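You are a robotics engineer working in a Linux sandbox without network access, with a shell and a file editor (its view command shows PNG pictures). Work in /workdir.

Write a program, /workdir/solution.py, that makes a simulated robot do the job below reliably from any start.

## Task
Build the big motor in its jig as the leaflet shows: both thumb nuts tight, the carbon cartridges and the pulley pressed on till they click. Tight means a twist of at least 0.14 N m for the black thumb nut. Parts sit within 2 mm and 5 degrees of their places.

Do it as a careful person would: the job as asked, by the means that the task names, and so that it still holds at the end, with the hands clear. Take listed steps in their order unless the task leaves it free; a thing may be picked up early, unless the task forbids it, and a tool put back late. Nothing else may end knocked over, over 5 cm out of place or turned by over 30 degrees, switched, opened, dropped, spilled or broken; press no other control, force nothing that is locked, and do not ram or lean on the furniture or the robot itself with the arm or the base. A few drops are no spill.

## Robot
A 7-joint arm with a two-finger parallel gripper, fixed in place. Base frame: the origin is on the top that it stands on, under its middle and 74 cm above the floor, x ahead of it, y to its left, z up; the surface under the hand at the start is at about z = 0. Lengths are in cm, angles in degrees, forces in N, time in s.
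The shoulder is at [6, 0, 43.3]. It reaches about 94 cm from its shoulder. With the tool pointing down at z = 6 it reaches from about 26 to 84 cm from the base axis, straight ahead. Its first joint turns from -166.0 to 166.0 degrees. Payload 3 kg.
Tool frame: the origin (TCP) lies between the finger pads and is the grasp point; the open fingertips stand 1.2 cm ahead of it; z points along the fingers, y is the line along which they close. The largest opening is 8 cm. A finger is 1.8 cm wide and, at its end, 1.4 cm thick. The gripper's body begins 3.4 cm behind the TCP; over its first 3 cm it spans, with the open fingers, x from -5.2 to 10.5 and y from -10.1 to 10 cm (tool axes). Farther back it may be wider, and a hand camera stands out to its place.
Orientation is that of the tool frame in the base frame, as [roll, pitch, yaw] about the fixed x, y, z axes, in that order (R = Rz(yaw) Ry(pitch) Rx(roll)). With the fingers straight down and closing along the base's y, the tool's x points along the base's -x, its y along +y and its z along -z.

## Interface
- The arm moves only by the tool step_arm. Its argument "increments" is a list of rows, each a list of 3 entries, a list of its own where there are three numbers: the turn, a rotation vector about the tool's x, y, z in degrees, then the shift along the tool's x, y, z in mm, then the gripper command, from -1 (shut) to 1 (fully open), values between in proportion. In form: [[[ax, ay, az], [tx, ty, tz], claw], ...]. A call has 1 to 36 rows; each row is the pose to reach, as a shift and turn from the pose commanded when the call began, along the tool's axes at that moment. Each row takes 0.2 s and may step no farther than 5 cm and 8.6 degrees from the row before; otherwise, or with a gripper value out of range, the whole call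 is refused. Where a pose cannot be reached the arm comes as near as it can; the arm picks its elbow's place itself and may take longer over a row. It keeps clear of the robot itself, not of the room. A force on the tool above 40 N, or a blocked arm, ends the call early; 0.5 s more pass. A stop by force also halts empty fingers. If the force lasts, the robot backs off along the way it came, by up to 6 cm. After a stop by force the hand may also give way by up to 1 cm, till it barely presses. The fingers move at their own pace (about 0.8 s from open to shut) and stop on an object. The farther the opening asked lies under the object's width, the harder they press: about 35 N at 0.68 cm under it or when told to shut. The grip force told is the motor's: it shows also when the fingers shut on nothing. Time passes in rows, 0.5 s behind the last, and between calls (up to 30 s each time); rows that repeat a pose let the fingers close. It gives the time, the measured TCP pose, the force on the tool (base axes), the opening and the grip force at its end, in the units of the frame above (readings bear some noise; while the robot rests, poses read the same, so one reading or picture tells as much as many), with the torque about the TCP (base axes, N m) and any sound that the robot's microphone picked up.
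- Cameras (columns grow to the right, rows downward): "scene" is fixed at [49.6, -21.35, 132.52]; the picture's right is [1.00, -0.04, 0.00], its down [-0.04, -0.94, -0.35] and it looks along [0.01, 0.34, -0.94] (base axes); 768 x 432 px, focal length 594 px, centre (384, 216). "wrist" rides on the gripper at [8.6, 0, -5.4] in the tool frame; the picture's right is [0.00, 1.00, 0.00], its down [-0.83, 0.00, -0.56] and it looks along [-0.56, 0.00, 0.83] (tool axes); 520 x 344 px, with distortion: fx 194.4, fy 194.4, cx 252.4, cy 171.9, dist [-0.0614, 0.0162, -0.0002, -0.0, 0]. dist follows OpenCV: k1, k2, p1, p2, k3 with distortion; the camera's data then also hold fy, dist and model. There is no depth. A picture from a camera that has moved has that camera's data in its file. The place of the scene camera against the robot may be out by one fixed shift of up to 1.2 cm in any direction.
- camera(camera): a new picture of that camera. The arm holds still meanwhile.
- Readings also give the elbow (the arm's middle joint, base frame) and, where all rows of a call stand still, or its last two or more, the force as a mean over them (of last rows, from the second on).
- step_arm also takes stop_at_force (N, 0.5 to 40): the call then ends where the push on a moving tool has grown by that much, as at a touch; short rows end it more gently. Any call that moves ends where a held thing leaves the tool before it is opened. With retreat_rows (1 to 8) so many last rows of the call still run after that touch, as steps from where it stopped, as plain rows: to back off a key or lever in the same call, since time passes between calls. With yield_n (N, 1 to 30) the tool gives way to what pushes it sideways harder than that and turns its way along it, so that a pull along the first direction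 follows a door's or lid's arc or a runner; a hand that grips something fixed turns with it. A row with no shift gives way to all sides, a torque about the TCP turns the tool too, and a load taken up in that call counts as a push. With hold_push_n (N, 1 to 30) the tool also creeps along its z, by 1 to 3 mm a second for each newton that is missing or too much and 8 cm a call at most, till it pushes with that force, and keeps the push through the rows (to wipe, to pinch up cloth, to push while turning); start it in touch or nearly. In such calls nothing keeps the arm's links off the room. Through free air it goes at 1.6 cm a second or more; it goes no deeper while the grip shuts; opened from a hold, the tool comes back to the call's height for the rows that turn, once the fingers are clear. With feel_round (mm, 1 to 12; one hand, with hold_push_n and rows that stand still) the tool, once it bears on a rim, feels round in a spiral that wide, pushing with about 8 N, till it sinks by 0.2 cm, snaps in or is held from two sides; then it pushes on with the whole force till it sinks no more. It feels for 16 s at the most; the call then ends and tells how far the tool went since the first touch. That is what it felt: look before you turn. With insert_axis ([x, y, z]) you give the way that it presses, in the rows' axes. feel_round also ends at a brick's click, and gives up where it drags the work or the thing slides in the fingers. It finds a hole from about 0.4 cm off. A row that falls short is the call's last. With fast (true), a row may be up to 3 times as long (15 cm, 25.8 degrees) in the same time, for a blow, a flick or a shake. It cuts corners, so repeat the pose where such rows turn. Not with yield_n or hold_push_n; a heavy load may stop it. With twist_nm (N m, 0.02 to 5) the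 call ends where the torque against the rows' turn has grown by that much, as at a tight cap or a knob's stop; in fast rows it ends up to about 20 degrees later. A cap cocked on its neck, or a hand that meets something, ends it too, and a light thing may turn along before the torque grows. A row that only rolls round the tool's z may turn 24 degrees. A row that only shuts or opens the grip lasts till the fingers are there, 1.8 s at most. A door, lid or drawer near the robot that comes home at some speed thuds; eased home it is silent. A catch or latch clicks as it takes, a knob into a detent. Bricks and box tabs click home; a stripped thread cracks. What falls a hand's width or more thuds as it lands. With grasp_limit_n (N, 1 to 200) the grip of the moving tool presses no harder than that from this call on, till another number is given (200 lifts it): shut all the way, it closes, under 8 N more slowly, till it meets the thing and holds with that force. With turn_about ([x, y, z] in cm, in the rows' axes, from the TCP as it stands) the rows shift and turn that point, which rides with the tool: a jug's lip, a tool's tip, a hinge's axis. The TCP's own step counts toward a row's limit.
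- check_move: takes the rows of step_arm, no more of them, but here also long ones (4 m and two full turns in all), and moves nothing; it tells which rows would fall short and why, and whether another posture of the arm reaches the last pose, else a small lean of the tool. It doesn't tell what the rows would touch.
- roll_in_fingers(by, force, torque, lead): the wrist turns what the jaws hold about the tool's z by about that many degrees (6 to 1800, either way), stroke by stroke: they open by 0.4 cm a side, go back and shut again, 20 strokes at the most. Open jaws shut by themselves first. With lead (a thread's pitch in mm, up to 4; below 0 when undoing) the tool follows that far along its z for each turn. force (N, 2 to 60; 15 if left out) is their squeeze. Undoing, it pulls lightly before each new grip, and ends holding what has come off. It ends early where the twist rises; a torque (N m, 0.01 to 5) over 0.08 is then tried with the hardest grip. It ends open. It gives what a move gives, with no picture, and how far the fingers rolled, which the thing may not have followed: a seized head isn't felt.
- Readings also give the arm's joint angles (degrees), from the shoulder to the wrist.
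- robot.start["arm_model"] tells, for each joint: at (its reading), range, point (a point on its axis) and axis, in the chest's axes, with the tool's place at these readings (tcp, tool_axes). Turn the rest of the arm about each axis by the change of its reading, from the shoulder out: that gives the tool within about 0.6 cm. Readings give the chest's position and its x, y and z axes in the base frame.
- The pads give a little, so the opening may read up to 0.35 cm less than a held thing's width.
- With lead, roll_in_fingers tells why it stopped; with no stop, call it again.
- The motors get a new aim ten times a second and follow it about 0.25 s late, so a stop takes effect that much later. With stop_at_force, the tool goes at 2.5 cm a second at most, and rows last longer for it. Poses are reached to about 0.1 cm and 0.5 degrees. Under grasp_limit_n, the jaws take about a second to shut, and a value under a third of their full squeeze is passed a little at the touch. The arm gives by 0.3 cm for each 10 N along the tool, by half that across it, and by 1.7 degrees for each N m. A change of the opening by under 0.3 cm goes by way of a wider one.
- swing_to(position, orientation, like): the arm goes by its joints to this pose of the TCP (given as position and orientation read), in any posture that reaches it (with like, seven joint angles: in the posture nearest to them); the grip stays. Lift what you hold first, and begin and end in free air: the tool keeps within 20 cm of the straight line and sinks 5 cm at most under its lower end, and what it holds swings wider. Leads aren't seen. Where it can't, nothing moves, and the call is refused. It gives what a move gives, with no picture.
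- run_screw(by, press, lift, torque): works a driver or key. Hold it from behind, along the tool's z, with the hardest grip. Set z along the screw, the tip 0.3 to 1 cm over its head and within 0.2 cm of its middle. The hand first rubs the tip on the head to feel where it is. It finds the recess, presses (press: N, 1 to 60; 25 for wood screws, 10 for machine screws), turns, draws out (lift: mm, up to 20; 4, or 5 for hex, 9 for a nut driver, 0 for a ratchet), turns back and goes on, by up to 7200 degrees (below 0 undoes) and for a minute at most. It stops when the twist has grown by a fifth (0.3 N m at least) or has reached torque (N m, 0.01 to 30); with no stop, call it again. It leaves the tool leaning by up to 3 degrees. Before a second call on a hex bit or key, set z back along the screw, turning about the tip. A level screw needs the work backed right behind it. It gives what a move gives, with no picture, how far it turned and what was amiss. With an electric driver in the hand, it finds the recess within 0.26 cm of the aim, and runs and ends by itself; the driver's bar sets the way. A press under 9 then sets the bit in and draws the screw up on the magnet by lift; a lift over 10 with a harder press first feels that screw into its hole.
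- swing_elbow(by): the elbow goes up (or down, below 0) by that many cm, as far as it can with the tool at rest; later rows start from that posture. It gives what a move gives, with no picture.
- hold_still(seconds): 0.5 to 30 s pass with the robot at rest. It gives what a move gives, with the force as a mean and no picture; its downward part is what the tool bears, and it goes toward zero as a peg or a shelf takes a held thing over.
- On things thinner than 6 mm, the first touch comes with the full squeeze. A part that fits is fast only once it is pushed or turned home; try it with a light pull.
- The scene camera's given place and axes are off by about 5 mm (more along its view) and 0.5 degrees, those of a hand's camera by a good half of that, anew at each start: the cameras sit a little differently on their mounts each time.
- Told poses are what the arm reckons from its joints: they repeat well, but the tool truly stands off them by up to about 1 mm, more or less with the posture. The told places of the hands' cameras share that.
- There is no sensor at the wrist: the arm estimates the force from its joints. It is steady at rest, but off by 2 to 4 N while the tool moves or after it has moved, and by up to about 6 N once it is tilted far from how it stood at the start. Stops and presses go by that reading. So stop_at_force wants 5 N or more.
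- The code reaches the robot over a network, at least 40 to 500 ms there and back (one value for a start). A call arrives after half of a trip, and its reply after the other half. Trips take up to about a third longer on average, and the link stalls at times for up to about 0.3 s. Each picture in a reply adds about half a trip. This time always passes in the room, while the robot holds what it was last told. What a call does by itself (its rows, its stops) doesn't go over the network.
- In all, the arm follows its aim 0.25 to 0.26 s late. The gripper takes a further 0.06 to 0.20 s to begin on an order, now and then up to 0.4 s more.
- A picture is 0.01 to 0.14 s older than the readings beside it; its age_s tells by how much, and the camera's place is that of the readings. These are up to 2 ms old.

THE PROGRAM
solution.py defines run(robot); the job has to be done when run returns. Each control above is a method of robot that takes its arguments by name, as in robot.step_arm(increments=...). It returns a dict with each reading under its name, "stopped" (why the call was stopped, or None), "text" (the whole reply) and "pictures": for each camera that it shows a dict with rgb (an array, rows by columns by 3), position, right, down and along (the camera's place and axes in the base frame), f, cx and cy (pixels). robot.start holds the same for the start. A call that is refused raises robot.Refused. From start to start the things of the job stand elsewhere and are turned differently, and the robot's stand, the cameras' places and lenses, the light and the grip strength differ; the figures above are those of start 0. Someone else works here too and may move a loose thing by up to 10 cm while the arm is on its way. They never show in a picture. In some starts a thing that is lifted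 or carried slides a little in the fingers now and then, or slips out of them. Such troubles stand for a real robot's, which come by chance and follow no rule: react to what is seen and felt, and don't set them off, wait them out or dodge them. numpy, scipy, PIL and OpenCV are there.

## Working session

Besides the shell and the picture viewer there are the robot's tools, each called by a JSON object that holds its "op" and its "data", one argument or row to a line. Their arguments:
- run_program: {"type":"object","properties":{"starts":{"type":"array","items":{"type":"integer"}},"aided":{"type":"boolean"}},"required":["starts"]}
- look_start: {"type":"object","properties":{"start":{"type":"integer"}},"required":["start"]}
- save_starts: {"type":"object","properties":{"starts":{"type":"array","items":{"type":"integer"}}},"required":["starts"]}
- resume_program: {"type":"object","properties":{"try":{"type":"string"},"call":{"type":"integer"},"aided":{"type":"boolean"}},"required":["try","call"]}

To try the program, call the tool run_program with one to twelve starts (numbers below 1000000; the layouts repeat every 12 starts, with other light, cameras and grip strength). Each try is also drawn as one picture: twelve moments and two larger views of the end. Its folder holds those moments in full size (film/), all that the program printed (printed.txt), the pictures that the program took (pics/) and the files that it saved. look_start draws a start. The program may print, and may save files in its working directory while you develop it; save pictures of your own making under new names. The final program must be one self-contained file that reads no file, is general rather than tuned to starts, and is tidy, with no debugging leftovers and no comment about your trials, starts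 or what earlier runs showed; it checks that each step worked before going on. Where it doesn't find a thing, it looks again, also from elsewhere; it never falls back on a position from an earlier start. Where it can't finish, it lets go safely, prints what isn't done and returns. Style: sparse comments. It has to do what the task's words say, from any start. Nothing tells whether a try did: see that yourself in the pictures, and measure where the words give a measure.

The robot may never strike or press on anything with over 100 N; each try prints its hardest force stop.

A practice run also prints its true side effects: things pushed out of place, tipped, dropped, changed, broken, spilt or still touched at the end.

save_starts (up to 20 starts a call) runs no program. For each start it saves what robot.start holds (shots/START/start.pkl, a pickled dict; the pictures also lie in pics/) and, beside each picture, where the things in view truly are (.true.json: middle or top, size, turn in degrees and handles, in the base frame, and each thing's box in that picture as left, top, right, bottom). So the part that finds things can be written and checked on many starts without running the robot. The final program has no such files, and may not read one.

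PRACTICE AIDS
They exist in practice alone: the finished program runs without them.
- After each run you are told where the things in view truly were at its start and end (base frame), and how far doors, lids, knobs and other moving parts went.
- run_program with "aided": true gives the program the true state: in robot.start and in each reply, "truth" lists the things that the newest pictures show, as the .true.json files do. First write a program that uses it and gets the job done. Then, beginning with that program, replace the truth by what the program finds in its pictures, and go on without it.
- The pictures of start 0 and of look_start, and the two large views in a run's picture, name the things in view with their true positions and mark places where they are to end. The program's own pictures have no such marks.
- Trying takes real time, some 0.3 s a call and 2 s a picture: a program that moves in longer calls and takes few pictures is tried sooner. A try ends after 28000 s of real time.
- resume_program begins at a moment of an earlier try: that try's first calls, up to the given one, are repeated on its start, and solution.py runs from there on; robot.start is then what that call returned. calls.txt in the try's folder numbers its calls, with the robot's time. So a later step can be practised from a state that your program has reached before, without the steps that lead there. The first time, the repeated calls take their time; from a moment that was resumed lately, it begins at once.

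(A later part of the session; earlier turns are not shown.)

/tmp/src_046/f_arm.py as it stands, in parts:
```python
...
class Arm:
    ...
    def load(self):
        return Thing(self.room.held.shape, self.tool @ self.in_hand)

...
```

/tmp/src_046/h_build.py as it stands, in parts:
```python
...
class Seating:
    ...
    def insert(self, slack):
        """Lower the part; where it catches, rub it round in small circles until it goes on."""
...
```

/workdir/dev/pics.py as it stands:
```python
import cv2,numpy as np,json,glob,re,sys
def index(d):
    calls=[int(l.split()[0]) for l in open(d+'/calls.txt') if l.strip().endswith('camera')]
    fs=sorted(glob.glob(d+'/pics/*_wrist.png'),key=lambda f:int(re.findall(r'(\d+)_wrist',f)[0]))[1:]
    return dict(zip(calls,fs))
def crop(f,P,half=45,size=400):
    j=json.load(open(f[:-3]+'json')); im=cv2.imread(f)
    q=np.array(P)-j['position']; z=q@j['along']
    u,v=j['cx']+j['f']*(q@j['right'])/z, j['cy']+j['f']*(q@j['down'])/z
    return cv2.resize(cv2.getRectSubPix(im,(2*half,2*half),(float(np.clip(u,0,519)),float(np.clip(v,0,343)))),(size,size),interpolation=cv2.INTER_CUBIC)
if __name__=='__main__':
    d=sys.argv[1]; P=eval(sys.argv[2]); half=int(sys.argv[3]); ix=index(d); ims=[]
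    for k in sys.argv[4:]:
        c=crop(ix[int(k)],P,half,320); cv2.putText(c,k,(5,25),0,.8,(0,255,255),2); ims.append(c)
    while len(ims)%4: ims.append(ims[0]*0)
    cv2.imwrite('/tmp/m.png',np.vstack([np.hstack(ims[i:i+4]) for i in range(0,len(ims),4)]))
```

View /tmp/m1.png

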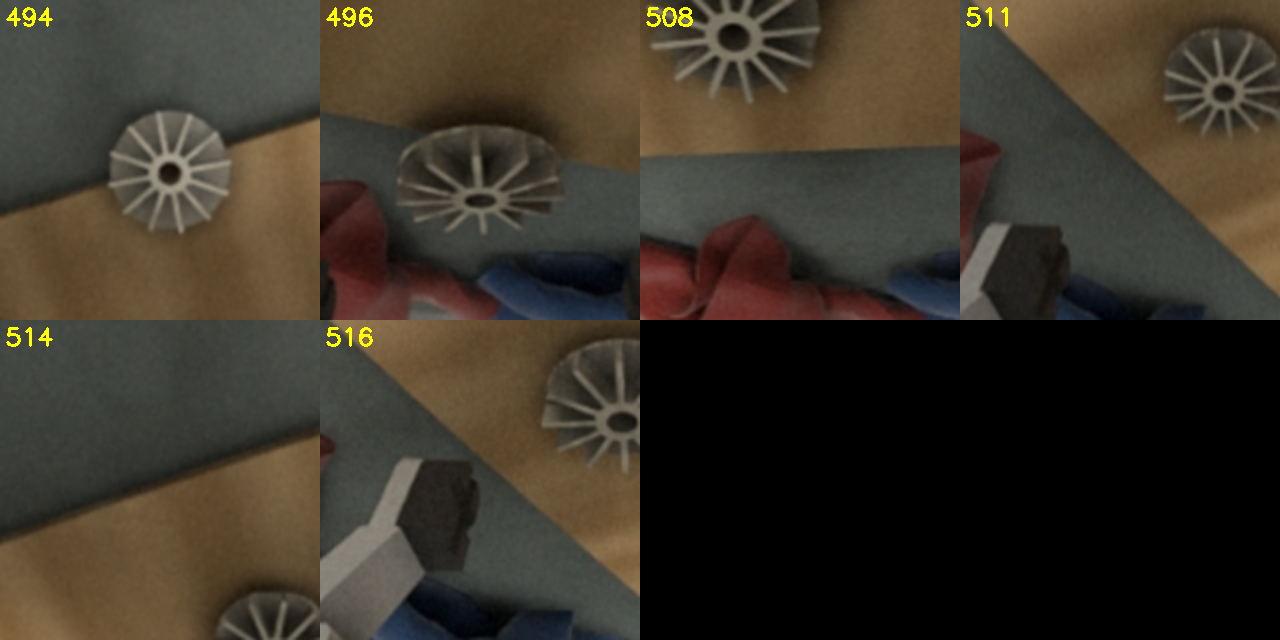

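```bash
cd /workdir && python3 dev/pics.py runs/047_start151 "(51,25.5,10)" 120 246 257 261 278 281 298 341 358 372 392 397 414
```

```text
(no output)
```

View /tmp/m.png

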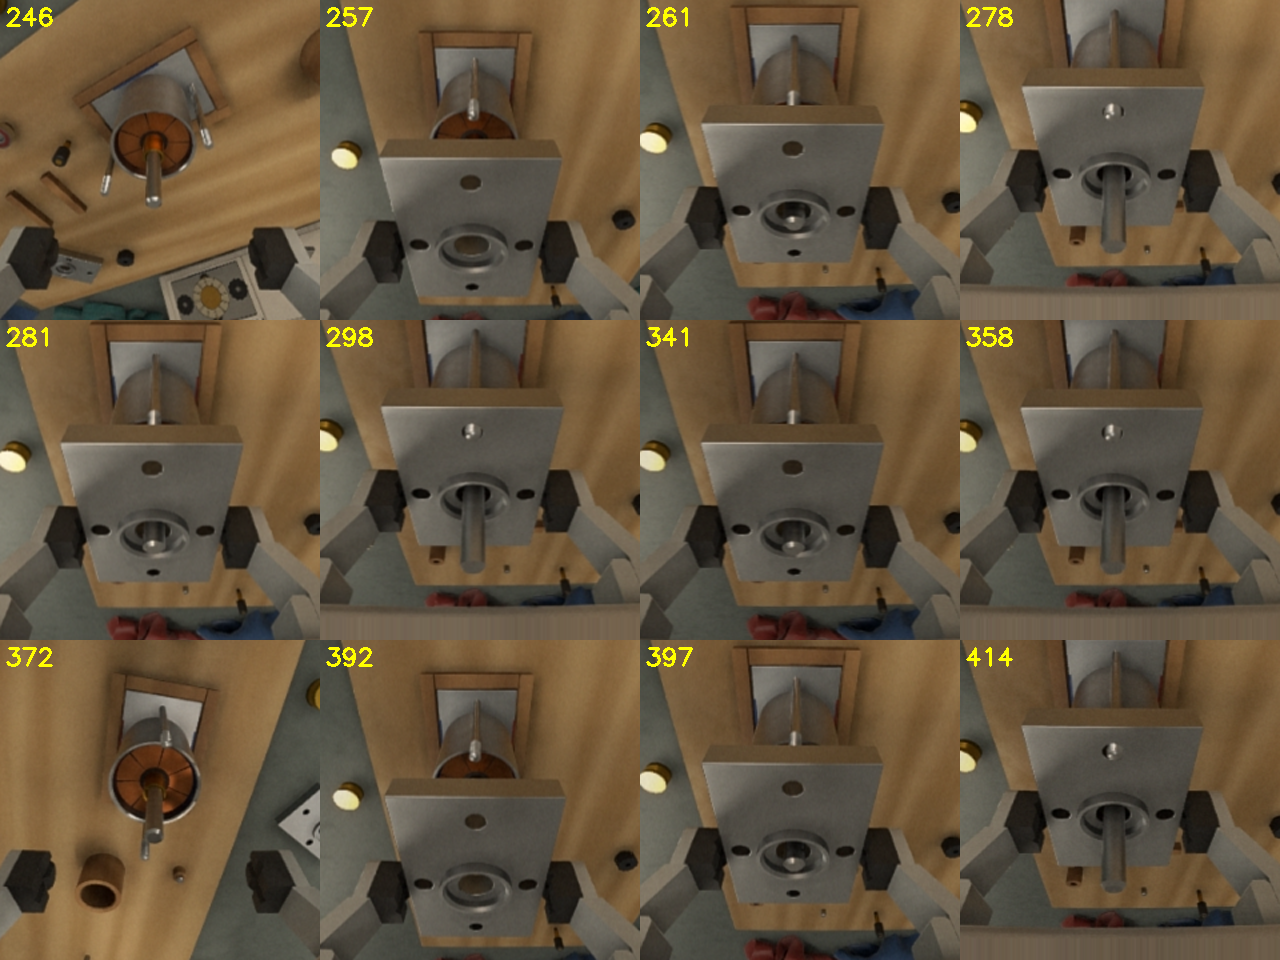

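```bash
cd /workdir && python3 - <<'E'
import sys; sys.path.insert(0,'dev')
import pics, json, numpy as np
ix=pics.index('runs/047_start151')
for k in [k for k in ix if 250<k<470]:
    j=json.load(open(ix[k][:-3]+'json')); print(k,np.round(j['position'],2),np.round(j['along'],3),np.round(j['right'],3))
E
grep -n "ROD_TOP\|^PLATE\|^SPACER" -A2 src/b_models.py | head -50; grep -h -A14 "STEP 6" runs/036_start*/log.txt | grep "stop\|rubbed" | cut -c1-60 | sort | uniq -c | sort -rn | head -40
```

```text
251 [77.77 32.45 11.22] [-0.324  0.455 -0.829] [-0.814 -0.582 -0.001]
257 [42.5  25.42 20.72] [ 0.563 -0.    -0.826] [0.001 1.    0.   ]
261 [42.42 25.42 18.26] [ 0.567  0.009 -0.824] [-0.003  1.     0.01 ]
278 [42.56 25.46 16.26] [ 0.564  0.009 -0.826] [-0.004  1.     0.008]
281 [42.64 25.45 18.  ] [ 0.568  0.003 -0.823] [-0.003  1.     0.001]
298 [42.57 25.47 16.22] [ 0.566  0.003 -0.824] [-0.004  1.     0.001]
301 [42.59 25.49 17.98] [ 0.568  0.003 -0.823] [-0.004  1.     0.001]
318 [42.53 25.44 16.19] [ 0.57   0.007 -0.822] [-0.005  1.     0.005]
321 [42.6  25.45 17.96] [ 0.571  0.006 -0.821] [-0.004  1.     0.004]
338 [42.55 25.48 16.19] [ 0.569  0.006 -0.822] [-0.004  1.     0.004]
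341 [42.62 25.45 17.91] [ 0.571  0.006 -0.821] [-0.004  1.     0.004]
358 [42.56 25.44 16.21] [ 0.569  0.006 -0.823] [-0.004  1.     0.004]
364 [40.92 -0.07  9.68] [ 0.285  0.487 -0.826] [-0.864  0.504 -0.001]
372 [57.61 26.73 21.39] [-0.406 -0.066 -0.912] [ 0.163 -0.987 -0.001]
375 [54.56 19.84 21.34] [-0.198  0.357 -0.913] [-0.87  -0.493 -0.004]
378 [46.98 20.34 21.35] [ 0.269  0.313 -0.911] [-0.76   0.65  -0.001]
381 [45.23 28.67 21.33] [ 0.356 -0.209 -0.911] [ 0.506  0.862 -0.   ]
384 [47.7   3.1  15.73] [-0.142  0.296 -0.945] [-0.9   -0.436 -0.001]
386 [41.14 -0.14  9.46] [ 0.275  0.49  -0.827] [-0.871  0.491  0.001]
392 [42.55 25.58 20.76] [ 0.56   0.004 -0.829] [-0.005  1.     0.001]
397 [42.55 25.37 18.35] [ 0.56   0.008 -0.829] [-0.014  1.     0.001]
414 [42.6  25.33 16.33] [ 0.56   0.012 -0.828] [-0.016  1.     0.004]
417 [42.68 25.4  18.09] [ 0.562  0.011 -0.827] [-0.014  1.     0.004]
426 [42.46 25.49 15.38] [ 0.563  0.006 -0.826] [-0.005  1.     0.004]
432 [42.46 25.48 21.41] [ 0.563  0.006 -0.827] [-0.005  1.     0.004]
435 [66.77 17.16 17.88] [-0.188  0.266 -0.946] [-0.816 -0.578 -0.   ]
438 [52.97 19.83 14.43] [ 0.693  0.062 -0.718] [-0.088  0.996  0.   ]
441 [59.28 11.23 14.39] [ 0.3    0.63  -0.716] [-0.906  0.422 -0.007]
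443 [56.17 16.58 12.01] [ 0.483  0.287 -0.827] [-0.508  0.861  0.002]
449 [51.21 16.97 20.81] [-0.008  0.558 -0.83 ] [-1.    -0.01   0.002]
456 [51.26 16.97 16.53] [-0.011  0.564 -0.825] [-1.    -0.01   0.006]
131:SPACER = Kind("brass spacer", Shape(turned(
132-    "brass", (.44, 0), (.64, 0), (.64, 1.6), (.44, 1.6))),
133-    [Hold(0, 1.6, 1.28), by_faces(.64, 1.6)], [SIDE], reversible=True)
--
136:PLATE = Kind("end plate", Shape(
137-    Prism(rectangle(8.6, 5.4), 0, 1, "steel",
138-          [hole(.31, 3.3), hole(.31, -3.3), hole(.35, 0, 2.04), hole(.35, 0, -2.04), hole(.68)]),
--
163:BOARD_TOP, ROD_X, ROD_TOP = 1.8, 3.3, 10.6
164-BOARD = Convex(block((-36, 36), (-9, 23), (-1, BOARD_TOP)))
165-PLANK = Shape(Prism(rectangle(72, 32, (0, 7)), 0, BOARD_TOP, "wood"), step=2.)
--
182:    *[turned("steel", (0, 2.4), (.21, 2.4), (.21, 9.3), (.25, 9.3), (.25, 10.5), (.15, ROD_TOP), (0, ROD_TOP),
183-             centre=(x, 0)) for x in (-ROD_X, ROD_X)], step=.3)
184-PEGS, CUP, SOCKETS = [(-12.5, -4.5), (12.5, -4.5)], (-13.5, 3.), [(18.6, -4.5), (23.6, -4.5)]
      1 TROUBLE the end plate slipped out of the fingers 1027.60 sto
      1   stop 1.10 [-0.70 -1.70 -0.40] #65
      1   stop 0.98 [-1.40 -0.70 0.70] #59
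      1   stop 0.95 [0.50 0.20 -0.20] #86
      1   stop 0.92 [-0.50 -0.90 1.00] #105
      1   stop 0.39 [-0.20 -0.90 3.50] #63
      1   stop 0.07 [-0.20 -0.70 1.70] #85
      1   stop 0.06 [0.80 -2.20 1.50] #101
      1   stop 0.06 [0.20 1.00 0.40] #59
      1   stop 0.02 [2.50 -4.90 -0.40] #66
      1   stop 0.02 [-1.50 -1.10 1.80] #64
      1   stop -0.04 [-2.00 -0.30 1.30] #60
      1   stop -0.03 [-1.60 -0.80 1.40] #60
      1    STOPPED stopped in row 1: the held thing left the tool; t
```

```bash
cd /workdir && cmp solution.py runs/047_start144/solution.py && echo same; grep -n "#" solution.py | grep -v -- "-----" | cut -c1-150; grep -n -i "trial\|earlier run\|start [0-9]\|debug\|truth\|open(\|imwrite\|sleep" solution.py
```

```text
same
830:# A line of tints (log R/G and log B/G, against the wood's), its breadth, the span of log brightness,
831:# and how much it counts against a material if it looks like the ground.
```

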